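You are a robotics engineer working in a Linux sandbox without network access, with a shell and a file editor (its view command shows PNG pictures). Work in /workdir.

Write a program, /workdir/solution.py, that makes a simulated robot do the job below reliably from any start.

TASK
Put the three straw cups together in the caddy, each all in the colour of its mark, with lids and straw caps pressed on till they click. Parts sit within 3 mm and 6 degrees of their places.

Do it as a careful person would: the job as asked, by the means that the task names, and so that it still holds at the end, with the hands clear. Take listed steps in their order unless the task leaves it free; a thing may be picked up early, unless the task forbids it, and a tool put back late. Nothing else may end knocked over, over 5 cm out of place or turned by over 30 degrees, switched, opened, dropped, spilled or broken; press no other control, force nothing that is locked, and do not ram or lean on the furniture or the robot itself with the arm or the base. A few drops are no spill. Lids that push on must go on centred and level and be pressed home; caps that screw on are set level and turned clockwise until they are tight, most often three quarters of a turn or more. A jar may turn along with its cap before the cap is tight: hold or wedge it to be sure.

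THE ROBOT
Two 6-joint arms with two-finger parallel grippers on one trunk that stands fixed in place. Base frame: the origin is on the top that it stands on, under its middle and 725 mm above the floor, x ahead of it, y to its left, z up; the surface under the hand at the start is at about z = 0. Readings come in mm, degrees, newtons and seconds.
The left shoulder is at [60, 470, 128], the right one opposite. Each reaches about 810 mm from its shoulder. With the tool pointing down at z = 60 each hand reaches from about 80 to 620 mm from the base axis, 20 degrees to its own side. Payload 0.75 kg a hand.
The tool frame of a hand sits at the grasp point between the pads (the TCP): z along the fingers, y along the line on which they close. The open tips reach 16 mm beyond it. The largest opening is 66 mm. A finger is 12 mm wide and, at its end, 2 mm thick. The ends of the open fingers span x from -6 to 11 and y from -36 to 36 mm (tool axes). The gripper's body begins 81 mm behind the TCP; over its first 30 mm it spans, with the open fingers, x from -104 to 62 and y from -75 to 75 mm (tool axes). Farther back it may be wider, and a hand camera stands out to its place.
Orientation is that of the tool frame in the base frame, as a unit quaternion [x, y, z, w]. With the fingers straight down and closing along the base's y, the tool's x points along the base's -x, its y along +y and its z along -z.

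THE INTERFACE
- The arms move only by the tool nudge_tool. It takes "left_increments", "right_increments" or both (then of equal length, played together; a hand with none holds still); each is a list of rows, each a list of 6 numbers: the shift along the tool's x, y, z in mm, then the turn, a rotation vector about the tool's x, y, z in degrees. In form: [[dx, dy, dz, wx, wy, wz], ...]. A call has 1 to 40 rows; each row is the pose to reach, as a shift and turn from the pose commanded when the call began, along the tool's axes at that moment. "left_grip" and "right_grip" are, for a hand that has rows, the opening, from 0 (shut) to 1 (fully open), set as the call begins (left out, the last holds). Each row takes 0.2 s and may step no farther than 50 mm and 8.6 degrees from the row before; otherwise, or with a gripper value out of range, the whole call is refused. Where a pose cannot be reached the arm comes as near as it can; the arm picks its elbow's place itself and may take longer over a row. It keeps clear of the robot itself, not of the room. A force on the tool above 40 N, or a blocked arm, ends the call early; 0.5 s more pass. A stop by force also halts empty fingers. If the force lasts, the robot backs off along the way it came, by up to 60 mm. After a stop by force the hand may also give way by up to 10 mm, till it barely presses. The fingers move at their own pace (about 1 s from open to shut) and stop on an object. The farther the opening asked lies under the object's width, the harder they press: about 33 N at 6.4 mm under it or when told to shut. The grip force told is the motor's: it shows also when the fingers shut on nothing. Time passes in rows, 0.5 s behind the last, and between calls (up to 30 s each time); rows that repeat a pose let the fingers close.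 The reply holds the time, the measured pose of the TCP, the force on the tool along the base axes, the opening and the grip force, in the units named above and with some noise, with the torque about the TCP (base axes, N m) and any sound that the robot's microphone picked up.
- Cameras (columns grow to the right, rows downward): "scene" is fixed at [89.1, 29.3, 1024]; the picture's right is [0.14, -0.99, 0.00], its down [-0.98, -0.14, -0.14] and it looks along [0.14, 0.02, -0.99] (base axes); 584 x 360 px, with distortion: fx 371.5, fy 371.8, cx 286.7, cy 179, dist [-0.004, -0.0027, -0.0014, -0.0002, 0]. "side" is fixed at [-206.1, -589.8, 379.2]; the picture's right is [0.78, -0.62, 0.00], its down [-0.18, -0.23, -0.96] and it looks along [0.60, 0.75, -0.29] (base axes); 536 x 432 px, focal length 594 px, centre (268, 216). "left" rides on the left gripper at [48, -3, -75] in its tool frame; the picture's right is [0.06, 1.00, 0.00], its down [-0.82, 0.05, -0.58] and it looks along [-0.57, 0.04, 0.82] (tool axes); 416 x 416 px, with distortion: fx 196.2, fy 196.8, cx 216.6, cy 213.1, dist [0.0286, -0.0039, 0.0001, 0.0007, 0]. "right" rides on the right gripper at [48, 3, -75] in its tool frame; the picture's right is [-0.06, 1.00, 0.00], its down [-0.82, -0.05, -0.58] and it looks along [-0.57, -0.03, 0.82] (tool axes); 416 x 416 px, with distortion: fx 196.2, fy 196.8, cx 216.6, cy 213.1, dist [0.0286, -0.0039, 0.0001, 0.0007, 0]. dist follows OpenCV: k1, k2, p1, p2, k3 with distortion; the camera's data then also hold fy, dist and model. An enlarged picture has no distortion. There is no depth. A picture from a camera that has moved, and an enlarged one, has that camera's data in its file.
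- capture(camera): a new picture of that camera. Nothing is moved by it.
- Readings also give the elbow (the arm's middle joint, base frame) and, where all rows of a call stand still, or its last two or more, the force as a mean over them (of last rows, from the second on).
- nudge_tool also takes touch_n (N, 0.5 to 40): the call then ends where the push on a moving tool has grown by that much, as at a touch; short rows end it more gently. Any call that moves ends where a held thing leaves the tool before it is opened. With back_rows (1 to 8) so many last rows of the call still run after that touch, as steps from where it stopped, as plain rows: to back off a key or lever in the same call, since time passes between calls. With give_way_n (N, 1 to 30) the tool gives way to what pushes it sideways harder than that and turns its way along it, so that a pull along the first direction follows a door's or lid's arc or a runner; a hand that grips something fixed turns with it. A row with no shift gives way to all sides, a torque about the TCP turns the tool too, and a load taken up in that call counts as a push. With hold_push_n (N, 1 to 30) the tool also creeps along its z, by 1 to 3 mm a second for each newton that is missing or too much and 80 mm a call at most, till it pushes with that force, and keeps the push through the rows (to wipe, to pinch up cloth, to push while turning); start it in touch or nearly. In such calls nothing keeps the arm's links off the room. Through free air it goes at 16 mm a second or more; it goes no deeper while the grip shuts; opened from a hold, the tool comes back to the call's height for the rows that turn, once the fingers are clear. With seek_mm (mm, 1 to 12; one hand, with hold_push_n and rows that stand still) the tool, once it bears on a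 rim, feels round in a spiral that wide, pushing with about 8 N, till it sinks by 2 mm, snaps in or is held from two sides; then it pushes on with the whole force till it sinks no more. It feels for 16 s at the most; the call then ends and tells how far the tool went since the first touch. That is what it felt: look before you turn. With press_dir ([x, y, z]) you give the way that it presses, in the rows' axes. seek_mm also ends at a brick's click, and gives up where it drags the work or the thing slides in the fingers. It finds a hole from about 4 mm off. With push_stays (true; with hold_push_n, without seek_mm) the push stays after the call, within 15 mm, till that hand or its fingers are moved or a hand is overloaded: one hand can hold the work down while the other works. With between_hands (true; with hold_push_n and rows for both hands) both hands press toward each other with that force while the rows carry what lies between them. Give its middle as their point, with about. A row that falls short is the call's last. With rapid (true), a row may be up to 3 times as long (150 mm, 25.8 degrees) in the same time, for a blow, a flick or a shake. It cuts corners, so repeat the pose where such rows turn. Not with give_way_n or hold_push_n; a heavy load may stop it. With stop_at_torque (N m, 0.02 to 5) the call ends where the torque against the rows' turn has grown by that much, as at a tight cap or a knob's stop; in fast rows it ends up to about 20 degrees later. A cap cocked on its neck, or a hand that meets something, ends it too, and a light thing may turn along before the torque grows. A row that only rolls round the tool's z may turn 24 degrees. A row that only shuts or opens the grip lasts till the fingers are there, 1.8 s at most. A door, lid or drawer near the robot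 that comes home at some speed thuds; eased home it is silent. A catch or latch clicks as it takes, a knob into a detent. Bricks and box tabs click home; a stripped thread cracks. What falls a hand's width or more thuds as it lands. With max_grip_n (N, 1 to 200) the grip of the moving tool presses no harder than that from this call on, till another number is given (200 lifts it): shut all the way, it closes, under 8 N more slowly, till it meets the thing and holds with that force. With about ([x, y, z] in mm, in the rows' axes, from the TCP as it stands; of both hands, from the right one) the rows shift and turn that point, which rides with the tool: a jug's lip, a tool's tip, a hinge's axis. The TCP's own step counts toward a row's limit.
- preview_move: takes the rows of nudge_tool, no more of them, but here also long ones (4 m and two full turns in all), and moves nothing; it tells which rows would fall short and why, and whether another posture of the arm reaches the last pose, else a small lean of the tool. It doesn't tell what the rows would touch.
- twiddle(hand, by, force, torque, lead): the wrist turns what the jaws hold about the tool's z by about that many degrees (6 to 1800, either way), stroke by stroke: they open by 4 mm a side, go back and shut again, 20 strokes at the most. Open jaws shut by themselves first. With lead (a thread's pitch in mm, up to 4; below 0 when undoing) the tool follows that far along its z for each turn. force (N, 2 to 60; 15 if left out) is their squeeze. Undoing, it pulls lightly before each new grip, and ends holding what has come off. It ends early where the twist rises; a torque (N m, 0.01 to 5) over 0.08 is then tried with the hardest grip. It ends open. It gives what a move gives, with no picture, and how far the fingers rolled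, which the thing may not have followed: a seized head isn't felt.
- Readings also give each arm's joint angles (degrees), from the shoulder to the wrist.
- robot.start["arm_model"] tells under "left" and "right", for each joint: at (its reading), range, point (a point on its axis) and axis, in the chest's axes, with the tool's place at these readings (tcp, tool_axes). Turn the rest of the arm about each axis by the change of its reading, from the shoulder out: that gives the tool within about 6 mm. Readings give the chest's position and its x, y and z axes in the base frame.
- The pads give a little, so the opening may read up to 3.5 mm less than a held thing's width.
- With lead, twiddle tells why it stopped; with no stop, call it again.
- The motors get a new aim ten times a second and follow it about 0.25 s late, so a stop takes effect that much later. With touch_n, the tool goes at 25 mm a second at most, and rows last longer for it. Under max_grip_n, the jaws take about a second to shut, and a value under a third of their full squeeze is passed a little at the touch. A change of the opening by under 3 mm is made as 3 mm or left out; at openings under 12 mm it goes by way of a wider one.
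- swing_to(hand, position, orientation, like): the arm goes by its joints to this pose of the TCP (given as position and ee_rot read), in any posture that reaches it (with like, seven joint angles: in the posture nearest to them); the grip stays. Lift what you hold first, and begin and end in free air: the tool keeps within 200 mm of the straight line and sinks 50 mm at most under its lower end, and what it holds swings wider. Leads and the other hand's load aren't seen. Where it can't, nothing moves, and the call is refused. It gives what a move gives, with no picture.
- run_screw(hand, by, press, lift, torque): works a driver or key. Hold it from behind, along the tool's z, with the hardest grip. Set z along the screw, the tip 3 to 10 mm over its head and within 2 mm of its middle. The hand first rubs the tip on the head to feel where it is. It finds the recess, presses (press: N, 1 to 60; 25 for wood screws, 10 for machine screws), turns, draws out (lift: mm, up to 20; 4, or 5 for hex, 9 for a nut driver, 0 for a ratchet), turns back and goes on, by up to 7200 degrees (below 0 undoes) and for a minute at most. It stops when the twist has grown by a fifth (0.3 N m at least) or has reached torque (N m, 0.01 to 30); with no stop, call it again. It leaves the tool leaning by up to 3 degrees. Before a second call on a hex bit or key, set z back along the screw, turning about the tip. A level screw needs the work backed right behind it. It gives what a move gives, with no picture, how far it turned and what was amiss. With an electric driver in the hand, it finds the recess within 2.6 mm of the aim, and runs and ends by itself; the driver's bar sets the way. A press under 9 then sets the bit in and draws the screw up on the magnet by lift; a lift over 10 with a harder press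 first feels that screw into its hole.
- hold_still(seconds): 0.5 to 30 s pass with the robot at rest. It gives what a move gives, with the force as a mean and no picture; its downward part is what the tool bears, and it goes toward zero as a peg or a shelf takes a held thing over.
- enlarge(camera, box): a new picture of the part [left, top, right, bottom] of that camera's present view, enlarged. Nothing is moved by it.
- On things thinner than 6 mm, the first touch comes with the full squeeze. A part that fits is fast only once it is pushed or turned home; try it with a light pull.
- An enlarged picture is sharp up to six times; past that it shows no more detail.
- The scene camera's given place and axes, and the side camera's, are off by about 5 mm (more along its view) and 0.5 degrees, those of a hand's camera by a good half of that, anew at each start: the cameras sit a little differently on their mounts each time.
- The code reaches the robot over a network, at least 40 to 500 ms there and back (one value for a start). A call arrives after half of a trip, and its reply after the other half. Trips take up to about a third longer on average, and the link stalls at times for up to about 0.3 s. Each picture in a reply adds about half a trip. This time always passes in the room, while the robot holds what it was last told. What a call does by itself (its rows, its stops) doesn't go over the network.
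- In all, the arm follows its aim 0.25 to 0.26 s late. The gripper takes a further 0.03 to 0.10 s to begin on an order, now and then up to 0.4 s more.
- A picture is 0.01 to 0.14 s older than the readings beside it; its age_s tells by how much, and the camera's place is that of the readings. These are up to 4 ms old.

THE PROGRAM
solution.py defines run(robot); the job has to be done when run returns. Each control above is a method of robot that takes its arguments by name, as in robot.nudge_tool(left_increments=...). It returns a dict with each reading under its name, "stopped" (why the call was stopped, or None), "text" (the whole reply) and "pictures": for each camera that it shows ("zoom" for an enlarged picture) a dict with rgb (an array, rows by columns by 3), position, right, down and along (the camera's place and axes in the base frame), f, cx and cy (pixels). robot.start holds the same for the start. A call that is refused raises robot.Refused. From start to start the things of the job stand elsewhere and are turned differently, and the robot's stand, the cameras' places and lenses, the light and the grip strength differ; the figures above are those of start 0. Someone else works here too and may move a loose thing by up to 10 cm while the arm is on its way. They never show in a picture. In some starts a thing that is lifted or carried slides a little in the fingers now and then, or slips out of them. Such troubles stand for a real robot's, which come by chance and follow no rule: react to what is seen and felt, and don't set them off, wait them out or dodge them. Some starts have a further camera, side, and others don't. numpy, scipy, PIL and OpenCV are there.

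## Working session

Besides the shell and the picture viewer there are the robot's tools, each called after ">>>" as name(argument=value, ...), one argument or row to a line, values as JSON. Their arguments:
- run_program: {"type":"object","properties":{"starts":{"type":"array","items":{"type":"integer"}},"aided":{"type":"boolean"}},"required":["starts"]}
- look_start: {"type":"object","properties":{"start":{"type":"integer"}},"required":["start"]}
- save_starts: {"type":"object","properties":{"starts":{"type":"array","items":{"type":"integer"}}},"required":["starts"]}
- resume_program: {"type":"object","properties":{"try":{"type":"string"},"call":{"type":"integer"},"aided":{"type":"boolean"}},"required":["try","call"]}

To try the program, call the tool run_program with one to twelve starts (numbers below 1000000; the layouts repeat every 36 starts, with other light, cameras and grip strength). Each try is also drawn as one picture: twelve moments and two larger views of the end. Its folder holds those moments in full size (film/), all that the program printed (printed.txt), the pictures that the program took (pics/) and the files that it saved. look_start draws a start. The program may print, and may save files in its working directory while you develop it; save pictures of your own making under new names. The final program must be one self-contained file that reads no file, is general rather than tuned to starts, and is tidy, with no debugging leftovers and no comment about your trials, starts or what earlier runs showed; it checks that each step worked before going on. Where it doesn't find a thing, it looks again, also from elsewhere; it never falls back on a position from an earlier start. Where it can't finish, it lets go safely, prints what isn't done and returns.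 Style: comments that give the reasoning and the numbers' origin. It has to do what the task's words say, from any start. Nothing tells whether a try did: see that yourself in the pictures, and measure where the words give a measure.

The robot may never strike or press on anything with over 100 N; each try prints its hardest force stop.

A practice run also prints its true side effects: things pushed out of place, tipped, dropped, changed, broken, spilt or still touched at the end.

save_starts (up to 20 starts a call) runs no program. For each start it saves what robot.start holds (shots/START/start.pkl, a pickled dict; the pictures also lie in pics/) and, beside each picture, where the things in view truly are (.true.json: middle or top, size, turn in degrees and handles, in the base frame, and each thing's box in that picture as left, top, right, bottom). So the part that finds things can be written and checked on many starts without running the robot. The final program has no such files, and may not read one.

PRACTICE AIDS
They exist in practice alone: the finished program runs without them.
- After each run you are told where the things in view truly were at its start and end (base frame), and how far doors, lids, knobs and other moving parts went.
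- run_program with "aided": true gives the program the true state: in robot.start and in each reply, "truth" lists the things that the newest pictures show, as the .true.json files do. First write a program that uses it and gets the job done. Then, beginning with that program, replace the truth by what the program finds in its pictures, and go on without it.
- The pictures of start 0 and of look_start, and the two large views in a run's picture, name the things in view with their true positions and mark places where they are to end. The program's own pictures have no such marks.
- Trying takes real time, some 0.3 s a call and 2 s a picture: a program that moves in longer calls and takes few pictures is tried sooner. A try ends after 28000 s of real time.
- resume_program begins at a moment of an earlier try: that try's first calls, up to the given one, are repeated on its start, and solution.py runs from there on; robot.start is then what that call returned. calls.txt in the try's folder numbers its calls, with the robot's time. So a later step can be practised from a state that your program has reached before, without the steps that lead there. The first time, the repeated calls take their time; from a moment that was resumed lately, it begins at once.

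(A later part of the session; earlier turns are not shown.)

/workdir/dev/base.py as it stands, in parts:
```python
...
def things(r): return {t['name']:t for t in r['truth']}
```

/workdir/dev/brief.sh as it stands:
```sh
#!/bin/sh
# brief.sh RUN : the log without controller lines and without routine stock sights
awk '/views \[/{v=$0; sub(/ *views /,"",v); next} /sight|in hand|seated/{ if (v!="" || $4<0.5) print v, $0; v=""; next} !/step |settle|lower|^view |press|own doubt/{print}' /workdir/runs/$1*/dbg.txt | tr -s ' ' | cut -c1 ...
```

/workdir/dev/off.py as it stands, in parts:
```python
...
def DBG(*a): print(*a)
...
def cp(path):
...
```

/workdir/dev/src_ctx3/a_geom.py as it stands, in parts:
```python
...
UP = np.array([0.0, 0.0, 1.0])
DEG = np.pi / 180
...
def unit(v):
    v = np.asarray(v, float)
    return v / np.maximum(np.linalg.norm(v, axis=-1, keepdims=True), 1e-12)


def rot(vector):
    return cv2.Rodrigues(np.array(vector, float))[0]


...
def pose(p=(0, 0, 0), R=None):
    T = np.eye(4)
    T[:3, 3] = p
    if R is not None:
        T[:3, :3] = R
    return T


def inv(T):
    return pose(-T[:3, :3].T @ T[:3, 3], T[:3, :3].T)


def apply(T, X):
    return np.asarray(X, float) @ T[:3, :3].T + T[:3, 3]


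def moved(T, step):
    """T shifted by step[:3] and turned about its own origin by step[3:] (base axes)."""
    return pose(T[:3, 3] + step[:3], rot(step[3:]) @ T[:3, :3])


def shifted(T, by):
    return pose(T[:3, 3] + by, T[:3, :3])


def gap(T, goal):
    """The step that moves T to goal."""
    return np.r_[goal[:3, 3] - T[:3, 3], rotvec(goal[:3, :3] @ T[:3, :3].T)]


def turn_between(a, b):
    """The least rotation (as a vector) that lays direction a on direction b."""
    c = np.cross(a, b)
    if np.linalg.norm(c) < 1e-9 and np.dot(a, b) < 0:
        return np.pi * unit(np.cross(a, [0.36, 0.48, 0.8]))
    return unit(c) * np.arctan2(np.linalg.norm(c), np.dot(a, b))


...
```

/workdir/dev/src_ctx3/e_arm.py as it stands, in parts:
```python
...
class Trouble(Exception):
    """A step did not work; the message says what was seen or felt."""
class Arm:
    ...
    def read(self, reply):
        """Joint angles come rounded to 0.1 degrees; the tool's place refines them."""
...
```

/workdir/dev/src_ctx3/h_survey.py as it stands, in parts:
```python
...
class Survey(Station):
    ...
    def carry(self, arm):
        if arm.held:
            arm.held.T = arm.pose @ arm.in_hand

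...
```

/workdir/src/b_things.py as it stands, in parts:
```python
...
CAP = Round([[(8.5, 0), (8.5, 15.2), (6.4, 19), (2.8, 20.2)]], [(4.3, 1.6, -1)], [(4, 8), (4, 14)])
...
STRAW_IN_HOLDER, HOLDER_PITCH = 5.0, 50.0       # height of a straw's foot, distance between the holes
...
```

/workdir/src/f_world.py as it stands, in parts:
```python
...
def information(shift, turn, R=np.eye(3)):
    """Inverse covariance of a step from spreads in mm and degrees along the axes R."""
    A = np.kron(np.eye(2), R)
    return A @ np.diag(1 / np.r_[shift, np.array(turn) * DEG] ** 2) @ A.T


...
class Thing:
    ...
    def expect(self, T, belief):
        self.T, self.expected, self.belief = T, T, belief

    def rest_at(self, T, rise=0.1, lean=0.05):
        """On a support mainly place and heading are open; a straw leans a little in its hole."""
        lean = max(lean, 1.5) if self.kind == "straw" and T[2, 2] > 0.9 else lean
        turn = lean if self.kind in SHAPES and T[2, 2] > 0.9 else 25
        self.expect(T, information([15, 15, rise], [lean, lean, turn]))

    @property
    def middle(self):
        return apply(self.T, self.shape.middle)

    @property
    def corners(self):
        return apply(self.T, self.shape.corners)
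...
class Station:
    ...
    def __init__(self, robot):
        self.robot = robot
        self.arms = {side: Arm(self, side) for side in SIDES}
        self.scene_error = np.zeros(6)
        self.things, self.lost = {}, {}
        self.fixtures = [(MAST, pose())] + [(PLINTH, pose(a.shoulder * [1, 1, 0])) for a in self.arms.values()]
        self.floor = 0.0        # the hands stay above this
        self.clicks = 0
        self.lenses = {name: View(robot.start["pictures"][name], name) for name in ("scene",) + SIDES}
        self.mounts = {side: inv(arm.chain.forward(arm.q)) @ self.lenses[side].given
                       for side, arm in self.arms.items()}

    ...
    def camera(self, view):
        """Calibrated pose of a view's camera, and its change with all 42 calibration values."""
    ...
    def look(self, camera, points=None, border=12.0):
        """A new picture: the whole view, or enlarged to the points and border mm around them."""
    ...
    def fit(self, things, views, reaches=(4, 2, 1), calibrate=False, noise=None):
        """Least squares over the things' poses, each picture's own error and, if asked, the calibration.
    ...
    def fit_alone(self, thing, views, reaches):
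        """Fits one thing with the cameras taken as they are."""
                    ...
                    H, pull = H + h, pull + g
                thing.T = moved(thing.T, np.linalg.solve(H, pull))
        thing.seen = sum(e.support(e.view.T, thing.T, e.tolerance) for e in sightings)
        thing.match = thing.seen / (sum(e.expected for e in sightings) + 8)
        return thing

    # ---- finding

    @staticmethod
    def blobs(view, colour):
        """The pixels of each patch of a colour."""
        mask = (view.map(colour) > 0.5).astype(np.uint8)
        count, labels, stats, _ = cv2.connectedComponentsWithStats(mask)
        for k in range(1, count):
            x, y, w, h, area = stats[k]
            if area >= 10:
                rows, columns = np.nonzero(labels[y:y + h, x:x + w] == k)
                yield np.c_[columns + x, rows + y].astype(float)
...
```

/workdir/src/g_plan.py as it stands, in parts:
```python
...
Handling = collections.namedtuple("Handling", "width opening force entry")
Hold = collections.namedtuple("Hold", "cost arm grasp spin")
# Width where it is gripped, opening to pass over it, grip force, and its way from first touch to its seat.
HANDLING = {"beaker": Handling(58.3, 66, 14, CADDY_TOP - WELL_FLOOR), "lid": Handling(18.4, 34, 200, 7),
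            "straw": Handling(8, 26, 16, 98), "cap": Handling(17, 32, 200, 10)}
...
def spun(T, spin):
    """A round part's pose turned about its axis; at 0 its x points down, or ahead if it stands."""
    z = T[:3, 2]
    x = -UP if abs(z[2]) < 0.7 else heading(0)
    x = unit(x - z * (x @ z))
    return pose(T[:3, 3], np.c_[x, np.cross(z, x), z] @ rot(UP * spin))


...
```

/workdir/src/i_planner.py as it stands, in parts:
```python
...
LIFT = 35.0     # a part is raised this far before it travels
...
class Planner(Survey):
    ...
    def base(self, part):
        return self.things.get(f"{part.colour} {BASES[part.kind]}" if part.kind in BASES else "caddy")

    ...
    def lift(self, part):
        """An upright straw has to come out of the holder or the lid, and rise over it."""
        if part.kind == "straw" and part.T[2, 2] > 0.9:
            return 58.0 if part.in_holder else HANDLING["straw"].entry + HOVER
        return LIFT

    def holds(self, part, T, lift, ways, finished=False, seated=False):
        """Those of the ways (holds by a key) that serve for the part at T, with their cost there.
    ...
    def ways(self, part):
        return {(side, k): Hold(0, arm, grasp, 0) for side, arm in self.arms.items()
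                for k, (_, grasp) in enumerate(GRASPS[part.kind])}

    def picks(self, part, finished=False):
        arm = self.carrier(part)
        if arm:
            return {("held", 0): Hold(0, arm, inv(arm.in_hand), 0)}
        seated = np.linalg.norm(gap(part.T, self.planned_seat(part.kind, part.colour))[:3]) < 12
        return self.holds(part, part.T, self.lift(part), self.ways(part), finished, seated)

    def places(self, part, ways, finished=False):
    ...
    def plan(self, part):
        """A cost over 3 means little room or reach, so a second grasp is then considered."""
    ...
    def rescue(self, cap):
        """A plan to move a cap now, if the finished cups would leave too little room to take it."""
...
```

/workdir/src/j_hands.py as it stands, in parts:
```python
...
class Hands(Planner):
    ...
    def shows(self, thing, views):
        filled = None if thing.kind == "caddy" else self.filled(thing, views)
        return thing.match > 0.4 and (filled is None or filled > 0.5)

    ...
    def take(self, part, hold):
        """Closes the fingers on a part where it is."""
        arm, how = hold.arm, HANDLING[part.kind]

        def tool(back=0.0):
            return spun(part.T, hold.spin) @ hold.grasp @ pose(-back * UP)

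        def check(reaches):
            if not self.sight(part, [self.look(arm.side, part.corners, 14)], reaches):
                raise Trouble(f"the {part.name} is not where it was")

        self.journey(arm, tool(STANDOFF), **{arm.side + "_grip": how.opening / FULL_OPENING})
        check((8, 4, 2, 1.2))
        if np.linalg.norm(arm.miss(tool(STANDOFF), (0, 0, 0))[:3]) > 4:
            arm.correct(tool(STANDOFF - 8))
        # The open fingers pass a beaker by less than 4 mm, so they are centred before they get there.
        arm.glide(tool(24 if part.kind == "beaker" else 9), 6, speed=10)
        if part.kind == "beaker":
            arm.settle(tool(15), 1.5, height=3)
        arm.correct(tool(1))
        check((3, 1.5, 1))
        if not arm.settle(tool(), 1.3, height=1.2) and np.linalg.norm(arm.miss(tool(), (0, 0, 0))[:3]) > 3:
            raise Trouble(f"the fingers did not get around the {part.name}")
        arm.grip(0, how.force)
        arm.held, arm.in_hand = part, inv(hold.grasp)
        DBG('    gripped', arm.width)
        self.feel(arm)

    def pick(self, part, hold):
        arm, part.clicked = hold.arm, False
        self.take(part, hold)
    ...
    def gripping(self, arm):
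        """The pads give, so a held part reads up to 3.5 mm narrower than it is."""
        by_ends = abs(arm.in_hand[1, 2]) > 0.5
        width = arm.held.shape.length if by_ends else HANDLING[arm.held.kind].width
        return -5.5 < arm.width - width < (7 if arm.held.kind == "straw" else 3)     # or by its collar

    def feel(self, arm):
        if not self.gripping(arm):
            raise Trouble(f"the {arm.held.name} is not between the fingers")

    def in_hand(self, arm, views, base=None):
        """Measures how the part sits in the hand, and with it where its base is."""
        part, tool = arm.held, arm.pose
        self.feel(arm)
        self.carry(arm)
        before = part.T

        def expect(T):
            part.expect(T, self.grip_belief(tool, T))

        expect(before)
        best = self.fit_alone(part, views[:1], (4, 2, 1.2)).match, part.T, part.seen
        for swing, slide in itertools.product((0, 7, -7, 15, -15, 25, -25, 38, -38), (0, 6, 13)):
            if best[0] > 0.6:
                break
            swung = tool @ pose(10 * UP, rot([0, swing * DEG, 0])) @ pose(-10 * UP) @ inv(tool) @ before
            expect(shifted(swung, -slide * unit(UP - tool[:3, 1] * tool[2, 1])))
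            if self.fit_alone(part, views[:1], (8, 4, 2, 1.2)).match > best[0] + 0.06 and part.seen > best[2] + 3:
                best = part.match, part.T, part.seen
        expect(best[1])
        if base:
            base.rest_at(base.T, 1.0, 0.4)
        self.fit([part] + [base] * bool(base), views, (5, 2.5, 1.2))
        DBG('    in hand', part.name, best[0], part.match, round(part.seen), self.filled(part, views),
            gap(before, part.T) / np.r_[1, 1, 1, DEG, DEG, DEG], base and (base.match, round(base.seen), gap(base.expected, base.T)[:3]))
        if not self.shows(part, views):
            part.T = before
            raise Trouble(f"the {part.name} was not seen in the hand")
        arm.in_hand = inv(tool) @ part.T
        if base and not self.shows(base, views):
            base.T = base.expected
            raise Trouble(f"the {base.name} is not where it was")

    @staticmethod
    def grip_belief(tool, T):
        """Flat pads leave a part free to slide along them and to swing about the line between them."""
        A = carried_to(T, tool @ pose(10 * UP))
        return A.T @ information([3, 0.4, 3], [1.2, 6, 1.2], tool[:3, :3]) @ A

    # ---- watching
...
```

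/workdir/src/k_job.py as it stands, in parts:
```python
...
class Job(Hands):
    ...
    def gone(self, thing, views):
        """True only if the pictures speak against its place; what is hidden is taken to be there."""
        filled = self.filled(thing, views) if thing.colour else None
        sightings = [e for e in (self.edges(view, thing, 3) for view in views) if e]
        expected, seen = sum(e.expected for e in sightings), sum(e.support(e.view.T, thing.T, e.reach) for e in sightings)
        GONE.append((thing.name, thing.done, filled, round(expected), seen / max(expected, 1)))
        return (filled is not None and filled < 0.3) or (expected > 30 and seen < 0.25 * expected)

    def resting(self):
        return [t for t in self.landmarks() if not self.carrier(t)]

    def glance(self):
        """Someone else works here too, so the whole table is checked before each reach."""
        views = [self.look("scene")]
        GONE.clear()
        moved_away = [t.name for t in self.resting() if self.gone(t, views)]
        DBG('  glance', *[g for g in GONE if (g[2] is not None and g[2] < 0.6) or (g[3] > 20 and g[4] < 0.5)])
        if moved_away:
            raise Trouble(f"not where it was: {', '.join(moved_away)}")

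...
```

```bash
cd /workdir && cp -r src dev/src_ctx4 && python3 - <<'EOF'
import re
def sub(path, old, new):
    s=open(path).read()
    assert s.count(old)==1, (path, old, s.count(old))
    open(path,'w').write(s.replace(old,new))
p='src/j_hands.py'
s=open(p).read()
a=s.index('    def in_hand(self, arm, views, base=None):'); b=s.index('    @staticmethod\n    def grip_belief')
s=s[:a]+'''    def in_hand(self, arm, views, base=None):
        """Measures how the part sits in the hand, and with it where its base is."""
        part, tool = arm.held, arm.pose
        self.feel(arm)
        self.carry(arm)
        before, base_before = part.T, base and base.T

        def trial(T):
            part.expect(T, self.grip_belief(tool, T))
            if base:
                base.rest_at(base_before, 1.0, 0.4)
            for view in views:
                view.offset, view.T = np.zeros(6), self.camera(view)[0]
            self.fit([part] + [base] * bool(base), views, (5, 2.5, 1.2))
            return part.seen, T

        best = trial(before)
        if part.match < 0.6:        # it may have swung between the pads, or slid down along them
            guesses = []
            for swing, slide in itertools.product((0, 7, -7, 15, -15, 25, -25, 38, -38), (0, 6, 13)):
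                T = tool @ pose(10 * UP, rot([0, swing * DEG, 0])) @ pose(-10 * UP) @ inv(tool) @ before
                T = shifted(T, -slide * unit(UP - tool[:3, 1] * tool[2, 1]))
                part.expect(T, self.grip_belief(tool, T))
                guesses.append((self.fit_alone(part, views[:1], (6, 3, 1.2)).seen, part.T))
            for seen, T in [trial(T) for _, T in sorted(guesses, key=lambda guess: -guess[0])[:3]]:
                if seen > 1.15 * best[0] + 3:
                    best = seen, T
            trial(best[1])
        DBG('    in hand', part.name, best[1] is before, part.match, round(part.seen), self.filled(part, views),
            gap(before, part.T) / np.r_[1, 1, 1, DEG, DEG, DEG], base and (base.match, round(base.seen), gap(base.expected, base.T)[:3]))
        if not self.shows(part, views):
            part.T = before
            raise Trouble(f"the {part.name} was not seen in the hand")
        arm.in_hand = inv(tool) @ part.T
        if base and not self.shows(base, views):
            base.T = base_before
            raise Trouble(f"the {base.name} is not where it was")

'''+s[b:]
open(p,'w').write(s)
sub(p,'''        filled = None if thing.kind == "caddy" else self.filled(thing, views)
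        return thing.match > 0.4 and (filled is None or filled > 0.5)''',
'''        """A good outline is enough, as a glossy face can mirror its colour away."""
        filled = None if thing.kind == "caddy" else self.filled(thing, views)
        return thing.match > 0.55 or (thing.match > 0.35 and (filled is None or filled > 0.4))''')
sub(p,'''            return spun(part.T, hold.spin) @ hold.grasp @ pose(-back * UP)''',
'''            return spun(part.turned(hold.skew), hold.spin) @ hold.grasp @ pose(-back * UP)''')
sub(p,'''        arm.held, arm.in_hand = part, inv(hold.grasp)
''','''        arm.held, arm.in_hand = part, inv(hold.grasp)
        if hold.skew:       # the pads may turn it square, or it may jam askew
            part.T = part.turned(hold.skew / 2)
            check((5, 2.5, 1.2))
            arm.in_hand = inv(arm.pose) @ part.T
''')
sub(p,'''        by_ends = abs(arm.in_hand[1, 2]) > 0.5
        width = arm.held.shape.length if by_ends else HANDLING[arm.held.kind].width
''','''        width = HANDLING[arm.held.kind].width
        if arm.held.kind == "cap":      # it can be held by its ends or askew
            width = np.ptp(apply(arm.in_hand, CAP.corners)[:, 1])
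''')
p='src/g_plan.py'
sub(p,'Hold = collections.namedtuple("Hold", "cost arm grasp spin")','Hold = collections.namedtuple("Hold", "cost arm grasp spin skew", defaults=(0, 0))')
p='src/f_world.py'
sub(p,'''        self.expect(T, information([15, 15, rise], [lean, lean, turn]))
''','''        self.expect(T, information([15, 15, rise], [lean, lean, turn]))
        if self.in_holder:
            self.expected = moved(T, np.r_[0, 0, STRAW_IN_HOLDER - T[2, 3], turn_between(T[:3, 2], UP)])

    def turned(self, yaw):
        """Its pose if it were turned on the table about its middle."""
        return pose(self.middle, rot(UP * yaw)) @ pose(-self.middle) @ self.T
''')
p='src/i_planner.py'
sub(p,'''        return self.holds(part, part.T, self.lift(part), self.ways(part), finished, seated)
''','''        found = self.holds(part, part.T, self.lift(part), self.ways(part), finished, seated)
        if part.kind == "cap" and not seated and not finished and not any(h.cost < 2.5 for h in found.values()):
            for skew in np.array([12, -12, 24, -24]) * DEG:     # in a tight corner it is taken askew
                for key, hold in self.holds(part, part.turned(skew), LIFT, self.ways(part)).items():
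                    if key not in found or hold.cost + 2 * abs(skew) < found[key].cost:
                        found[key] = hold._replace(cost=hold.cost + 2 * abs(skew), skew=skew)
        return found
''')
sub(p,'Hold(0, arm, grasp, 0) for','Hold(0, arm, grasp) for')
sub(p,'Hold(0, arm, inv(arm.in_hand), 0)','Hold(0, arm, inv(arm.in_hand))')
p='src/k_job.py'
sub(p,'''        moved_away = [t.name for t in self.resting() if self.gone(t, views)]
''','''        moved_away = [t.name for t in self.resting()
                      if self.gone(t, views) and self.gone(t, [self.look("scene", t.corners, 25)])]
''')
sub('src/f_world.py','self.things, self.lost = {}, {}','self.things, self.lost, self.holes = {}, {}, {}')
EOF
./build.sh dev/dbg.py; cat dev/t24.py; cat dev/off.py
```

```text
src=open('/workdir/dev/t17.py').read(); exec(src[:src.index("if __name__")])
for s in range(int(sys.argv[1]),int(sys.argv[2])):
    st=layout(s,Job); t0=time.time(); out=[]
    for _ in range(30):
        try: step=st.next_step()
        except Trouble as e:
            out.append(f'[{e}]'); st.failures[st.at_hand.name]+=5; continue
        if not step: break
        p,plan=step
        out.append(f'{p.colour[0]}{p.kind[0].upper()}{plan.hold.arm.side[0]}{pitch(plan.hold)}:{plan.cost:.1f}'+('*' if plan.stopover is not None else ''))
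        if plan.stopover is not None: p.T=plan.stopover
        else: p.T=st.planned_seat(p.kind,p.colour); p.done=True
    print(s,*out,round(time.time()-t0),flush=True)
import pickle, json, glob, sys, time
def DBG(*a): print(*a)
GONE=[]
for f in sorted(glob.glob('/workdir/src/*.py')): exec(compile(open(f).read(),f,'exec'))
np.set_printoptions(precision=2,suppress=True,linewidth=200)
class Fake:
    def __init__(s,start): s.start=start
def load(run,cls=None,things=True):
    d=pickle.load(open(glob.glob(f'/workdir/runs/{run}*/log.pkl')[0] if not run.endswith('.pkl') else run,'rb'))
    st=(cls or Job)(Fake(d['start']))
    st.scene_error=d['scene']
    for h in SIDES: st.arms[h].errors=d['errors'][h]
    if things:
        for n,(kind,colour,T,marks) in d['things'].items():
            sh=Caddy(marks) if kind=='caddy' else HOLDER if kind=='holder' else SHAPES[kind]
            st.things[n]=Thing(kind,colour,sh,T)
    st.fixtures+=[(LEAFLET,T) for T in d['fix']]
    views=[]
    for x in d['views']:
        v=View.__new__(View); v.__dict__.update(x); v.rgb=x['rgb8'].astype(np.float32)/255
        v.hsv=cv2.cvtColor(cv2.GaussianBlur(v.rgb,(0,0),0.8),cv2.COLOR_RGB2HSV); v.maps={}
        v.T=moved(st.camera(v)[0],v.offset)
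        views.append(v)
    st.truth=d['truth']; st.d=d
    return st,views
def draw(view,objs,k=2,crop=None):
    im=cv2.resize((view.rgb*255).astype(np.uint8)[...,::-1],None,fx=k,fy=k,interpolation=cv2.INTER_CUBIC).copy()
    for o in objs:
        sh,T,c=(o.shape,o.T,o.colour) if isinstance(o,Thing) else o
        eye=apply(inv(T),view.T[:3,3])
        if hasattr(sh,'edges'): E=[(n,X) for n,ol,(X,t,_) in sh.edges(eye,c)]
        else: E=[('dark',np.vstack(sh.clouds))]
        for name,X in E:
            W=apply(T,X)
            for uv,z in zip(view.project(W),view.depth(W)):
                if z>10 and np.abs(uv).max()<3000: cv2.circle(im,tuple(np.round(((uv+.5)*k-.5)*8).astype(int)),8,(0,0,255) if name!='dark' else (255,255,0),-1,cv2.LINE_AA,3)
    if crop is not None:
        p,r=crop; c=((view.project(p)+.5)*k).astype(int); r=int(r*k*view.f[0]/view.depth(p))
        im=cv2.getRectSubPix(im,(2*r,2*r),(float(c[0]),float(c[1])))
    cv2.putText(im,f'{getattr(view,"number","")} {view.camera}',(3,14),0,0.5,(255,0,0),1)
    return im
def grid(ims,cols,out='/workdir/dev/m.png',h=None):
    if h: ims=[cv2.resize(i,(int(i.shape[1]*h/i.shape[0]),h),interpolation=cv2.INTER_AREA if h<i.shape[0] else cv2.INTER_CUBIC) for i in ims]
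    H=max(i.shape[0] for i in ims);W=max(i.shape[1] for i in ims)
    g=np.zeros(((len(ims)+cols-1)//cols*H,cols*W,3),np.uint8)
    for k,i in enumerate(ims): g[k//cols*H:k//cols*H+i.shape[0],k%cols*W:k%cols*W+i.shape[1]]=i
    cv2.imwrite(out,g)
def cp(path):
    d=pickle.load(open(glob.glob(path)[0],'rb')); st=Job(Fake(d['start'])); st.scene_error=d['scene']
    for n,(kind,colour,T,marks,done) in d['things'].items():
        st.things[n]=Thing(kind,colour,Caddy(marks) if kind=='caddy' else HOLDER if kind=='holder' else SHAPES[kind],T); st.things[n].done,st.things[n].clicked=done
    st.lost={n:Thing(k,c,HOLDER if k=='holder' else SHAPES[k],T) for n,(k,c,T) in d['lost'].items()}; st.holes=d['holes']
    for h,a in st.arms.items():
        a.errors,(a.aim,a.anchored,a.way,a.learned),held,a.in_hand=d['arms'][h]; a.held=held and st.things[held]
        if a.aim is not None: a.q=a.aim
    st.fixtures+=[(LEAFLET if c is None else Solid(c),T) for c,T in d['fix']]; st.unknown=cKDTree(d['unknown'])
    return st
def pitch(hold): return round(np.arctan2(hold.grasp[0,2],-hold.grasp[2,2])/DEG)
```

```bash
cd /workdir && ls runs/014_start7/ | head -40 | tr '\n' ' '; cat > dev/t29.py <<'EOF'
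exec(open('/workdir/dev/off.py').read())
import glob
fs=sorted(glob.glob('/workdir/runs/014_start7/cp_*.pkl'),key=lambda f:int(f.split('cp_')[1][:-4]))
st=cp(fs[0])
cap=st.things['green cap']
t0=time.time()
for k,h in st.picks(cap).items(): print(k,round(h.cost,2),round(h.spin/DEG),round(h.skew/DEG))
print(time.time()-t0)
p=st.plan(cap); print(p.cost,p.hold.skew/DEG,p.stopover, time.time()-t0)
print(st.rescue(cap))
EOF
python3 dev/t29.py
```

```text
calls.txt cp_112.pkl cp_137.pkl cp_178.pkl cp_214.pkl cp_238.pkl cp_263.pkl cp_315.pkl cp_359.pkl cp_403.pkl cp_43.pkl cp_446.pkl cp_458.pkl cp_490.pkl cp_530.pkl cp_542.pkl cp_559.pkl cp_596.pkl cp_608.pkl cp_616.pkl cp_624.pkl cp_63.pkl cp_632.pkl cp_640.pkl cp_88.pkl dbg.txt film film.png log.pkl pics printed.txt solution.py ('right', 8) 2.44 48 -24
('right', 9) 3.56 228 -24
0.8795979022979736
4.237458731753138 -24.0 [[   0.5    -0.5     0.71  142.86]
 [  -0.5     0.5     0.71 -157.14]
 [  -0.71   -0.71    0.      8.5 ]
 [   0.      0.      0.      1.  ]] 10.146268844604492
Plan(cost=np.float64(4.237458731753138), hold=Hold(cost=np.float64(2.437458731753138), arm=<__main__.Arm object at 0x7f95e6b3e990>, grasp=array([[ 1.,  0.,  0.,  0.],
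       [ 0.,  0., -1., 13.],
       [ 0.,  1.,  0., 10.],
       [ 0.,  0.,  0.,  1.]]), spin=np.float64(0.8377580409572782), skew=np.float64(-0.4188790204786391)), stopover=array([[  0. ,   0. ,  -1. , 190.1],
       [  0. ,   1. ,   0. ,  90. ],
       [  1. ,  -0. ,   0. ,   8.5],
       [  0. ,   0. ,   0. ,   1. ]]))
```

>>> run_program(
  starts=[1,7,4,5,8,10,11,12,13,14,15,16],
)

```text
start 1: the simulator could not run this start; take another

start 7: the simulator could not run this start; take another

start 4: the simulator could not run this start; take another

start 5: the program did not end by itself; ended at 931 s after 519 calls; force stops 0; side effects: none; picture: runs/015_start5/film.png
truly, at the start (base frame, mm): cup caddy middle [395.0, 143.0, 16.0], turned -97.0 degrees; green beaker middle [340.0, 390.0, 44.0], turned -174.0 degrees; green straw middle [368.0, -119.0, 75.0], turned -20.0 degrees; purple beaker middle [99.0, 257.0, 44.0], turned 67.0 degrees; purple straw middle [274.0, -85.0, 75.0], turned -20.0 degrees; yellow beaker middle [251.0, 332.0, 44.0], turned 112.0 degrees; yellow straw middle [321.0, -102.0, 75.0], turned -20.0 degrees; green beaker lid middle [92.0, 81.0, 11.0], turned -107.0 degrees; green straw cap middle [259.0, 207.0, 9.0], turned -89.0 degrees; purple beaker lid middle [179.0, 105.0, 11.0], turned 88.0 degrees; purple straw cap middle [81.0, -21.0, 9.0], turned 152.0 degrees; yellow beaker lid middle [276.0, 25.0, 11.0], turned -67.0 degrees; yellow straw cap middle [466.0, -22.0, 9.0], turned -98.0 degrees; straw holder middle [321.0, -102.0, 16.0], turned -20.0 degrees; sugared toast stick middle [305.0, -295.0, 18.0], turned -95.0 degrees; golden toast stick middle [245.0, -295.0, 18.0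], turned -86.0 degrees
truly, at the end (base frame, mm): cup caddy middle [395.0, 143.0, 16.0], turned -97.0 degrees; green beaker middle [410.0, 224.0, 54.0], turned 174.0 degrees; green straw middle [410.0, 224.0, 84.0], turned 9.0 degrees; purple beaker middle [401.0, 142.0, 54.0], turned 127.0 degrees; purple straw middle [402.0, 141.0, 84.0], turned 0.0 degrees; yellow beaker middle [391.0, 61.0, 54.0], turned 158.0 degrees; yellow straw middle [391.0, 60.0, 84.0], turned 12.0 degrees; green beaker lid middle [410.0, 224.0, 102.0], turned 72.0 degrees; green straw cap middle [410.0, 224.0, 154.0], turned 180.0 degrees; purple beaker lid middle [401.0, 142.0, 102.0], turned 147.0 degrees; purple straw cap middle [401.0, 142.0, 154.0], turned -159.0 degrees; yellow beaker lid middle [391.0, 61.0, 102.0], turned -69.0 degrees; yellow straw cap middle [391.0, 61.0, 154.0], turned 158.0 degrees; red pizza box front wall middle [320.0, -476.0, 2.0], turned to -0.0 degrees (shut 90.0, open 0.0); red pizza box middle [320.0, -583.0, 2.0], turned -180.0 degrees; red pizza box wall top middle [320.0, -447.0, 2.0], turned to -0.0 degrees (shut 90.0, open 0.0)
truly, parts that move: red pizza box front wall turns from 90 (shut) to 0 (open) degrees: -0 at the start, -0 to -0 on the way, -0 at the end; red pizza box wall top turns from 90 (shut) to 0 (open) degrees: -0 at the start, -0 to -0 on the way, -0 at the end
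All three cups are together in the caddy.

start 8: the program ran to its end; ended at 1069 s after 516 calls; force stops 0; side effects: none; picture: runs/015_start8/film.png
truly, at the start (base frame, mm): cup caddy middle [357.0, 33.0, 16.0], turned -86.0 degrees; green beaker middle [335.0, 244.0, 44.0], turned 50.0 degrees; green straw middle [361.0, -270.0, 75.0], turned -19.0 degrees; purple beaker middle [516.0, 265.0, 44.0], turned -140.0 degrees; purple straw middle [266.0, -238.0, 75.0], turned -19.0 degrees; yellow beaker middle [232.0, 234.0, 44.0], turned -77.0 degrees; yellow straw middle [314.0, -254.0, 75.0], turned -19.0 degrees; green beaker lid middle [96.0, 208.0, 11.0], turned -12.0 degrees; green straw cap middle [466.0, -100.0, 9.0], turned -59.0 degrees; purple beaker lid middle [235.0, 11.0, 11.0], turned 133.0 degrees; purple straw cap middle [474.0, -44.0, 9.0], turned 56.0 degrees; yellow beaker lid middle [115.0, -119.0, 11.0], turned 90.0 degrees; yellow straw cap middle [301.0, -153.0, 9.0], turned -13.0 degrees; straw holder middle [314.0, -254.0, 16.0], turned -19.0 degrees; straw cup leaflet middle [607.0, -16.0, 133.0], turned -88.0 degrees; sugared toast stick middle [305.0, -395.0, 18.0], turned -95.0 degrees
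truly, at the end (base frame, mm): cup caddy middle [357.0, 33.0, 16.0], turned -86.0 degrees; green beaker middle [356.0, 116.0, 54.0], turned -69.0 degrees; green straw middle [356.0, 116.0, 84.0], turned 6.0 degrees; purple beaker middle [363.0, 33.0, 54.0], turned -31.0 degrees; purple straw middle [363.0, 33.0, 84.0], turned -18.0 degrees; yellow beaker middle [369.0, -48.0, 54.0], turned -160.0 degrees; yellow straw middle [369.0, -47.0, 84.0], turned 7.0 degrees; green beaker lid middle [356.0, 116.0, 102.0], turned -7.0 degrees; green straw cap middle [356.0, 116.0, 154.0], turned -167.0 degrees; purple beaker lid middle [363.0, 33.0, 102.0], turned 134.0 degrees; purple straw cap middle [363.0, 33.0, 154.0], turned 145.0 degrees; yellow beaker lid middle [369.0, -48.0, 102.0], turned 81.0 degrees; yellow straw cap middle [370.0, -50.0, 154.0], turned -172.0 degrees; red pizza box inner wall middle [320.0, -519.0, 2.0], turned to 0.0 degrees (shut 90.0, open 0.0); red pizza box wall top middle [320.0, -547.0, 2.0], turned to -0.0 degrees (shut 90.0, open 0.0); red pizza box front wall middle [320.0, -576.0, 2.0], turned to -0.0 degrees (shut 90.0, open 0.0)
truly, parts that move: red pizza box inner wall turns from 90 (shut) to 0 (open) degrees: 0 at the start, 0 to 0 on the way, 0 at the end; red pizza box wall top turns from 90 (shut) to 0 (open) degrees: -0 at the start, -0 to -0 on the way, -0 at the end; red pizza box front wall turns from 90 (shut) to 0 (open) degrees: -0 at the start, -0 to -0 on the way, -0 at the end
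All three cups are together in the caddy.

start 10: the simulator could not run this start; take another

start 11: the simulator could not run this start; take another

start 12: the simulator could not run this start; take another

start 13: the program ran to its end; ended at 1320 s after 722 calls; force stops 0; side effects: cups yellow tip is still touched; picture: runs/015_start13/film.png
truly, at the start (base frame, mm): cup caddy middle [304.0, -86.0, 16.0], turned -89.0 degrees; green beaker middle [300.0, 187.0, 44.0], turned 177.0 degrees; green straw middle [328.0, -340.0, 75.0], turned -16.0 degrees; purple beaker middle [428.0, 136.0, 44.0], turned 45.0 degrees; purple straw middle [232.0, -313.0, 75.0], turned -16.0 degrees; yellow beaker middle [195.0, 146.0, 44.0], turned -130.0 degrees; yellow straw middle [280.0, -326.0, 75.0], turned -16.0 degrees; green beaker lid middle [74.0, -151.0, 11.0], turned 20.0 degrees; green straw cap middle [403.0, -318.0, 9.0], turned 101.0 degrees; purple beaker lid middle [167.0, -50.0, 11.0], turned 167.0 degrees; purple straw cap middle [458.0, -353.0, 9.0], turned -16.0 degrees; yellow beaker lid middle [441.0, -33.0, 11.0], turned -175.0 degrees; yellow straw cap middle [422.0, -214.0, 9.0], turned -99.0 degrees; straw holder middle [280.0, -326.0, 16.0], turned -16.0 degrees; syrup tub middle [370.0, -495.0, 22.0], turned -90.0 degrees; sugared toast stick middle [305.0, -495.0, 18.0], turned -95.0 degrees
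truly, at the end (base frame, mm): cup caddy middle [304.0, -86.0, 16.0], turned -89.0 degrees; green beaker middle [309.0, -5.0, 54.0], turned 177.0 degrees; green straw middle [309.0, -5.0, 84.0], turned -74.0 degrees; purple beaker middle [310.0, -86.0, 54.0], turned -37.0 degrees; yellow beaker middle [312.0, -169.0, 54.0], turned -110.0 degrees; yellow straw middle [314.0, -168.0, 84.0], turned 19.0 degrees; green beaker lid middle [309.0, -5.0, 102.0], turned 20.0 degrees; green straw cap middle [403.0, -318.0, 9.0], turned 101.0 degrees; purple beaker lid middle [310.0, -86.0, 102.0], turned -133.0 degrees; purple straw cap middle [310.0, -86.0, 154.0], turned -179.0 degrees; yellow beaker lid middle [312.0, -169.0, 102.0], turned 134.0 degrees; yellow straw cap middle [288.0, -519.0, 306.0], turned 30.0 degrees; sugared toast stick middle [305.0, -495.0, 18.0], turned -95.0 degrees; golden toast stick middle [245.0, -495.0, 18.0], turned -86.0 degrees; syrup tub middle [370.0, -495.0, 22.0], turned -90.0 degrees; serving slate middle [310.0, -495.0, 4.0], turned -90.0 degrees
Trouble: the yellow cap did not go home
Trouble: the yellow cap did not go home
Trouble: there is no place to set the yellow cap down
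Trouble: the yellow straw is not where it was
Trouble: there is no place to set the yellow cap down
Trouble: there is no place to set the yellow cap down
Trouble: there is no place to set the yellow cap down
Trouble: the yellow straw is not where it was
Trouble: the yellow straw is not where it was
Trouble: the yellow straw is not where it was
Trouble: the yellow straw is not where it was
Trouble: the yellow straw is not where it was
Not done: green cap, yellow cap.

start 14: the simulator could not run this start; take another

start 15: the program ran to its end; ended at 1155 s after 548 calls; force stops 0; side effects: none; picture: runs/015_start15/film.png
truly, at the start (base frame, mm): cup caddy middle [343.0, 134.0, 16.0], turned -86.0 degrees; green beaker middle [396.0, 390.0, 44.0], turned 70.0 degrees; green straw middle [396.0, -181.0, 75.0], turned -6.0 degrees; purple beaker middle [238.0, 404.0, 44.0], turned -85.0 degrees; purple straw middle [296.0, -170.0, 75.0], turned -6.0 degrees; yellow beaker middle [87.0, 146.0, 44.0], turned 20.0 degrees; yellow straw middle [346.0, -176.0, 75.0], turned -6.0 degrees; green beaker lid middle [172.0, 273.0, 11.0], turned -28.0 degrees; green straw cap middle [443.0, 46.0, 9.0], turned -88.0 degrees; purple beaker lid middle [193.0, -95.0, 11.0], turned -105.0 degrees; purple straw cap middle [297.0, -45.0, 9.0], turned -8.0 degrees; yellow beaker lid middle [114.0, 49.0, 11.0], turned -62.0 degrees; yellow straw cap middle [243.0, -3.0, 9.0], turned 42.0 degrees; straw holder middle [346.0, -176.0, 16.0], turned -6.0 degrees; straw cup leaflet middle [597.0, 7.0, 133.0], turned -89.0 degrees; syrup tub middle [370.0, -295.0, 22.0], turned -90.0 degrees
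truly, at the end (base frame, mm): cup caddy middle [343.0, 134.0, 16.0], turned -86.0 degrees; green beaker middle [343.0, 217.0, 54.0], turned 71.0 degrees; green straw middle [344.0, 216.0, 84.0], turned 30.0 degrees; purple beaker middle [349.0, 135.0, 54.0], turned -74.0 degrees; purple straw middle [348.0, 135.0, 84.0], turned 27.0 degrees; yellow beaker middle [355.0, 53.0, 54.0], turned 82.0 degrees; yellow straw middle [354.0, 53.0, 84.0], turned 7.0 degrees; green beaker lid middle [343.0, 217.0, 102.0], turned -39.0 degrees; green straw cap middle [344.0, 217.0, 154.0], turned 37.0 degrees; purple beaker lid middle [349.0, 135.0, 102.0], turned -21.0 degrees; purple straw cap middle [348.0, 135.0, 154.0], turned 147.0 degrees; yellow beaker lid middle [355.0, 53.0, 102.0], turned 143.0 degrees; yellow straw cap middle [355.0, 52.0, 154.0], turned -158.0 degrees; red pizza box front wall middle [320.0, -476.0, 2.0], turned to -0.0 degrees (shut 90.0, open 0.0); red pizza box middle [320.0, -583.0, 2.0], turned -180.0 degrees; red pizza box wall top middle [320.0, -447.0, 2.0], turned to -0.0 degrees (shut 90.0, open 0.0)
truly, parts that move: red pizza box front wall turns from 90 (shut) to 0 (open) degrees: -0 at the start, -0 to -0 on the way, -0 at the end; red pizza box wall top turns from 90 (shut) to 0 (open) degrees: -0 at the start, -0 to -0 on the way, -0 at the end; red pizza box right front ear turns from 90 (shut) to 0 (open) degrees: -0 at the start, -0 to -0 on the way, -0 at the end
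Trouble: the purple cap is not where it was
All three cups are together in the caddy.

start 16: the program ran to its end; ended at 1053 s after 494 calls; force stops 0; side effects: none; picture: runs/015_start16/film.png
truly, at the start (base frame, mm): cup caddy middle [318.0, 64.0, 16.0], turned -87.0 degrees; green beaker middle [181.0, 264.0, 44.0], turned 36.0 degrees; green straw middle [427.0, -172.0, 75.0], turned -2.0 degrees; purple beaker middle [431.0, 120.0, 44.0], turned -105.0 degrees; purple straw middle [327.0, -169.0, 75.0], turned -2.0 degrees; yellow beaker middle [404.0, 303.0, 44.0], turned -4.0 degrees; yellow straw middle [377.0, -171.0, 75.0], turned -2.0 degrees; green beaker lid middle [167.0, 15.0, 11.0], turned 73.0 degrees; green straw cap middle [438.0, -102.0, 9.0], turned -76.0 degrees; purple beaker lid middle [220.0, -180.0, 11.0], turned 160.0 degrees; purple straw cap middle [313.0, -294.0, 9.0], turned -138.0 degrees; yellow beaker lid middle [165.0, 125.0, 11.0], turned -88.0 degrees; yellow straw cap middle [426.0, -37.0, 9.0], turned 136.0 degrees; straw holder middle [377.0, -171.0, 16.0], turned -2.0 degrees; straw cup leaflet middle [613.0, 20.0, 133.0], turned -91.0 degrees; syrup tub middle [370.0, -395.0, 22.0], turned -90.0 degrees
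truly, at the end (base frame, mm): cup caddy middle [317.0, 64.0, 16.0], turned -87.0 degrees; green beaker middle [320.0, 146.0, 54.0], turned 34.0 degrees; green straw middle [319.0, 145.0, 84.0], turned 21.0 degrees; purple beaker middle [323.0, 64.0, 54.0], turned 99.0 degrees; purple straw middle [324.0, 63.0, 84.0], turned 8.0 degrees; yellow beaker middle [327.0, -18.0, 54.0], turned -88.0 degrees; yellow straw middle [327.0, -19.0, 84.0], turned 10.0 degrees; green beaker lid middle [320.0, 146.0, 102.0], turned 71.0 degrees; green straw cap middle [320.0, 146.0, 154.0], turned -145.0 degrees; purple beaker lid middle [323.0, 64.0, 102.0], turned -70.0 degrees; purple straw cap middle [324.0, 64.0, 154.0], turned 157.0 degrees; yellow beaker lid middle [327.0, -18.0, 102.0], turned -88.0 degrees; yellow straw cap middle [328.0, -17.0, 154.0], turned -75.0 degrees; red pizza box inner wall middle [320.0, -519.0, 2.0], turned to 0.0 degrees (shut 90.0, open 0.0); red pizza box wall top middle [320.0, -547.0, 2.0], turned to -0.0 degrees (shut 90.0, open 0.0); red pizza box front wall middle [320.0, -576.0, 2.0], turned to -0.0 degrees (shut 90.0, open 0.0)
truly, parts that move: red pizza box inner wall turns from 90 (shut) to 0 (open) degrees: 0 at the start, 0 to 0 on the way, 0 at the end; red pizza box wall top turns from 90 (shut) to 0 (open) degrees: -0 at the start, -0 to -0 on the way, -0 at the end; red pizza box front wall turns from 90 (shut) to 0 (open) degrees: -0 at the start, -0 to -0 on the way, -0 at the end
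All three cups are together in the caddy.
```

```bash
cd /workdir; ls runs | tail -14 | tr '\n' ' '; ls runs/015_start5 | tr '\n' ' '; tail -3 runs/015_start5/dbg.txt; tail -2 runs/015_start8/dbg.txt;  tail -2 runs/015_start13/dbg.txt; free -m; cat /sys/fs/cgroup/memory.events /sys/fs/cgroup/memory.peak /sys/fs/cgroup/memory.max 2>/dev/null; dmesg 2>/dev/null | tail -3; df -h /workdir | tail -1; du -sh runs
```

```text
014_start2 014_start7 015_start1 015_start10 015_start11 015_start12 015_start13 015_start14 015_start15 015_start16 015_start4 015_start5 015_start7 015_start8 calls.txt cp_113.pkl cp_139.pkl cp_175.pkl cp_211.pkl cp_265.pkl cp_306.pkl cp_338.pkl cp_369.pkl cp_409.pkl cp_42.pkl cp_450.pkl cp_467.pkl cp_510.pkl cp_519.pkl cp_64.pkl cp_89.pkl dbg.txt film film.png pics printed.txt solution.py   lean yellow cap [-0.83 -1.94  0.  ]
== stock call 519 t 929.1 cpu 199 wall 2780
end 519 929.10 198.69 2779.68
== stock call 516 t 1061.4 cpu 218 wall 2986
end 516 1061.40 217.85 2986.16
== stock call 722 t 1312.2 cpu 253 wall 3523
end 722 1312.20 256.80 3526.35
               total        used        free      shared  buff/cache   available
Mem:            3984         362        3222          13         626        3622
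Swap:              0           0           0
/dev/vda        252G  4.3G   77G   6% /
2.8G	runs
```

```bash
cd /workdir && sh dev/brief.sh 015_start13 | awk '/== purple cap|== yellow straw/{f=1} f' | head -120
```

```text
== yellow straw call 285 t 622.0 cpu 175 wall 2504
 bring green straw right 1.08 65 False
 glance (green straw False 0.55 68 0.83)
[133] sight green straw 0.94 1.00 [ 1.23 0.7 -0.49]
[134] sight green straw 0.94 1.00 [ 0.09 -0.67 0.79]
 gripped 6.70
[135] in hand green straw True 0.88 36 0.91 [-0.37 0.06 0.45 0.25 0. -0.01] None
 watch 1.23 (240 28 45 210)
[136, 137, 138] in hand green straw True 0.92 119 1.00 [-1.29 -0.06 -0.35 0.14 0.04 0.01] (0.85 41 [2.41 0.81 0.17])
 offset 3.43 13.90 0.23
[139, 140, 141] in hand green straw True 0.91 107 1.00 [-0.2 0.05 0.38 0.06 -0.04 -0. ] (0.86 32 [-0.34 0.06 0.01])
 offset 0.32 2.76 0.16
[142, 143, 144] seated 0.87 0.87 (0.82 -0.40 0.01) None
== green straw call 316 t 695.4 cpu 178 wall 2571
 bring purple cap right 1.32 80 False
 glance
[146] sight purple cap 0.96 1.00 [-0.09 -0.21 0.87]
[147] sight purple cap 0.84 1.00 [-0.13 0.02 0.49]
 gripped 16.10
[148] in hand purple cap True 0.87 49 1.00 [-0.88 -0.12 0.41 0.36 1.51 -0.37] None
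 watch 0.47 (260 12 15 290)
[149, 150, 151] in hand purple cap True 0.87 100 1.00 [-1.47 -0.05 0.25 -0.3 -0.57 0.01] (0.92 62 [ 1.18 0.13 -0.29])
 offset 4.42 14.30 0.90
[152, 153, 154] in hand purple cap True 0.88 102 1.00 [-0.05 -0.02 -0.27 0.05 -0.65 0.01] (0.89 60 [-0.26 -0. 0.14])
 offset 0.38 4.75 0.60
[155, 156, 157] in hand purple cap True 0.88 76 1.00 [ 0.02 -0.18 -0.16 0.14 -0. 0.04] (0.88 39 [ 0.08 -0.72 0.15])
 entered 0.44 5.26 0.44
 >> 343 751.90 nudge_tool ['heard: snap']
[158, 159, 160] in hand purple cap True 0.90 65 1.00 [-0.31 0.26 0.16 0.72 -1.43 -0.03] (0.77 85 [ 0.7 0.48 -0.49])
 lean [ 0.08 -0.35 0. ] -0.11
[161, 162, 163] seated 0.94 0.85 (0.10 -0.04 0.01) [-0.03 -0.62 0. ]
== purple cap call 353 t 762.1 cpu 181 wall 2645
 bring yellow cap right 1.47 80 False
 glance
[165] sight yellow cap 0.60 1.00 [1.16 0.17 0.65]
[166] sight yellow cap 0.62 1.00 [ 0.28 -0.03 0.76]
 gripped 16.10
[167] in hand yellow cap False 0.84 42 1.00 [ 0.56 4.17 -7.54 48.14 -7.87 -0.15] None
 watch 0.44 (280 12 15 290)
[168, 169, 170] in hand yellow cap True 0.62 54 1.00 [-0.77 -0.35 -1.21 -1.04 -0.01 -0.02] (0.92 52 [ 0.55 -0.04 -0.55])
 offset 3.43 13.04 0.81
[171, 172, 173] in hand yellow cap True 0.63 51 1.00 [ 0.52 -0.16 -0.12 -0.49 -2.59 -0.03] (0.87 37 [ 0.31 -0.48 -0.56])
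 offset 0.85 3.38 2.71
[174, 175, 176] in hand yellow cap True 0.60 49 1.00 [ 0.15 -0.06 0.02 -0.5 0.33 0.01] (0.81 34 [-0.26 -0.02 -0.01])
 offset 0.43 2.87 1.19
[177, 178, 179] in hand yellow cap True 0.68 46 1.00 [-0.11 -0.41 -0.34 -0.94 1.45 0.1 ] (0.62 20 [ 0.11 -0.36 -0.2 ])
 entered 6.46 10.10 1.65
[180, 181, 182] in hand yellow cap True 0.59 50 1.00 [-0.14 -0.01 0.35 -0.39 0.36 0.01] (0.83 39 [-10.01 5.59 0.62])
 offset 7.15 7.35 5.78
[183, 184, 185] in hand yellow cap True 0.52 44 1.00 [ 0.26 -0.07 0.05 -0.62 -1.84 -0.14] (0.75 30 [-1.07 1.15 0.01])
 offset 0.11 2.77 2.28
[186, 187, 188] in hand yellow cap True 0.59 46 1.00 [-0.07 0.05 -0.17 -0.49 1.76 0.32] (0.80 26 [-3.64 0.46 0.14])
 entered 2.65 10.94 1.36
[189, 190, 191] in hand yellow cap True 0.52 47 1.00 [ 0.42 0.08 -0.49 -0.52 -2.78 -0.33] (0.86 36 [-1.05 0.75 0.21])
 offset 3.44 8.31 4.64
[192, 193, 194] in hand yellow cap True 0.51 43 1.00 [-0.09 -0.16 0.2 -0.71 -0.01 0.11] (0.88 33 [-0.05 0.2 0. ])
 offset 0.59 4.49 0.87
[195, 196, 197] in hand yellow cap True 0.56 44 1.00 [-0.14 -0.25 0.44 -0.2 2.62 0.45] (0.80 22 [-3.04 -0.21 -0.22])
 entered 2.00 10.92 0.44
!! TROUBLE the yellow cap did not go home
 sight purple cap 0.00 1.00 [0. 0. 0.]
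 lean purple cap [ 0.37 0.67 -0. ]
== stock call 436 t 888.0 cpu 192 wall 2807
 bring yellow cap right 0.60 31 False
 watch 0.42 (300 12 15 290)
[210, 211, 212] in hand yellow cap True 0.52 51 1.00 [-0.92 0.21 0.2 1.34 2.5 0.06] (0.92 53 [ 1.22 -0.24 0.86])
 offset 2.24 13.29 3.74
[213, 214, 215] in hand yellow cap True 0.53 46 1.00 [ 0.6 0. -0.28 -0.35 -1.48 -0.16] (0.86 44 [-0.37 0.46 -0.12])
 offset 0.39 4.68 1.74
[216, 217, 218] in hand yellow cap True 0.49 40 1.00 [ -0.38 -0.14 1.25 -0.5 -11.22 -1.87] (0.76 40 [-0.12 1.62 -1.06])
 entered 3.45 12.27 13.11
[219, 220, 221] in hand yellow cap True 0.48 41 1.00 [ 0.26 -0.08 -0.36 -1.06 -5.42 -0.97] (0.89 45 [-0.3 -0.85 0.29])
 offset 2.14 6.33 18.20
[222, 223, 224] in hand yellow cap False 0.52 49 1.00 [-0.69 0.62 -1.18 2.01 21.04 3.13] (0.85 29 [ 0.04 -0.03 0.35])
 offset 0.24 1.78 21.62
[225, 226, 227] in hand yellow cap True 0.52 45 1.00 [ 0.84 0. -0.09 -0.17 -4.81 -0.71] (0.85 47 [ 1.69 -0.61 0.67])
 offset 2.50 2.94 3.62
[228, 229, 230] in hand yellow cap True 0.51 43 1.00 [ 0.29 -0.09 0.19 -0.37 -2.49 -0.38] (0.87 45 [ 0.3 -0.13 -0.03])
 offset 0.64 3.30 3.26
[231, 232, 233] in hand yellow cap True 0.48 43 1.00 [ 0.1 -0.21 -0.03 -0.92 -2.44 -0.26] (0.87 43 [ 0.27 0.25 -0.15])
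 offset 0.86 4.77 2.80
[234, 235, 236] in hand yellow cap True 0.46 38 1.00 [-0.92 -0.5 2.1 -0.4 -9.64 -1.63] (0.79 38 [-2.52 -0.35 -0.89])
 entered 2.15 12.27 11.79
[237, 238, 239] in hand yellow cap True 0.47 39 1.00 [ 0.55 -0.06 -0.03 -0.44 -2.61 -0.45] (0.87 43 [ 0.14 -0.1 0.25])
 offset 2.49 5.87 14.46
[240, 241, 242] in hand yellow cap True 0.48 39 1.00 [-0.09 -0.07 0.65 -0.13 -3.02 -0.53] (0.73 29 [2.52 0.44 0.27])
 offset 0.72 3.02 1.96
[243, 244, 245] in hand yellow cap True 0.52 41 1.00 [ 0.25 -0.05 0.21 0.12 -2.22 -0.41] (0.70 27 [-1.65 -1.02 -0.24])
 entered 1.66 12.32 3.40
!! TROUBLE the yellow cap did not go home
 sight purple cap 0.00 1.00 [0. 0. 0.]
 lean purple cap [ 0.37 0.63 -0. ]
== stock call 526 t 1052.6 cpu 221 wall 3165
!! TROUBLE there is no place to set the yellow cap down
 sight purple cap 0.00 1.00 [0. 0. 0.]
 lean purple cap [ 0.42 0.63 -0. ]
== stock call 539 t 1066.5 cpu 225 wall 3189
 bring yellow cap right 0.60 8 False
 watch 0.45 (300 12 15 290)
[270, 271, 272] in hand yellow cap True 0.57 52 1.00 [ 1.38 0.11 -1.36 1.21 3.04 0.25] (0.06 2 [-2.09 1.01 0. ])
!! TROUBLE the yellow straw is not where it was
 sight purple cap 0.00 1.00 [0. 0. 0.]
 lean purple cap [ 0.45 0.61 -0. ]
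== stock call 561 t 1099.9 cpu 228 wall 3229
!! TROUBLE there is no place to set the yellow cap down
 sight purple cap 0.00 1.00 [0. 0. 0.]
 lean purple cap [ 0.47 0.58 -0. ]
== stock call 574 t 1112.8 cpu 232 wall 3254
!! TROUBLE there is no place to set the yellow cap down
 sight purple cap 0.00 1.00 [0. 0. 0.]
 lean purple cap [ 0.51 0.57 -0. ]
== stock call 587 t 1126.0 cpu 237 wall 3276
!! TROUBLE there is no place to set the yellow cap down
 sight purple cap 0.00 1.00 [0. 0. 0.]
 lean purple cap [ 0.57 0.54 -0. ]
== stock call 600 t 1139.1 cpu 241 wall 3299
 bring green cap right 1.68 80 False
 watch 0.42 (300 12 15 290)
[321, 322, 323] in hand yellow cap True 0.57 53 1.00 [ 0.25 0.08 -0.01 0.99 0.27 0.03] (0.06 3 [-0.05 -0.82 -0. ])
!! TROUBLE the yellow straw is not where it was
```

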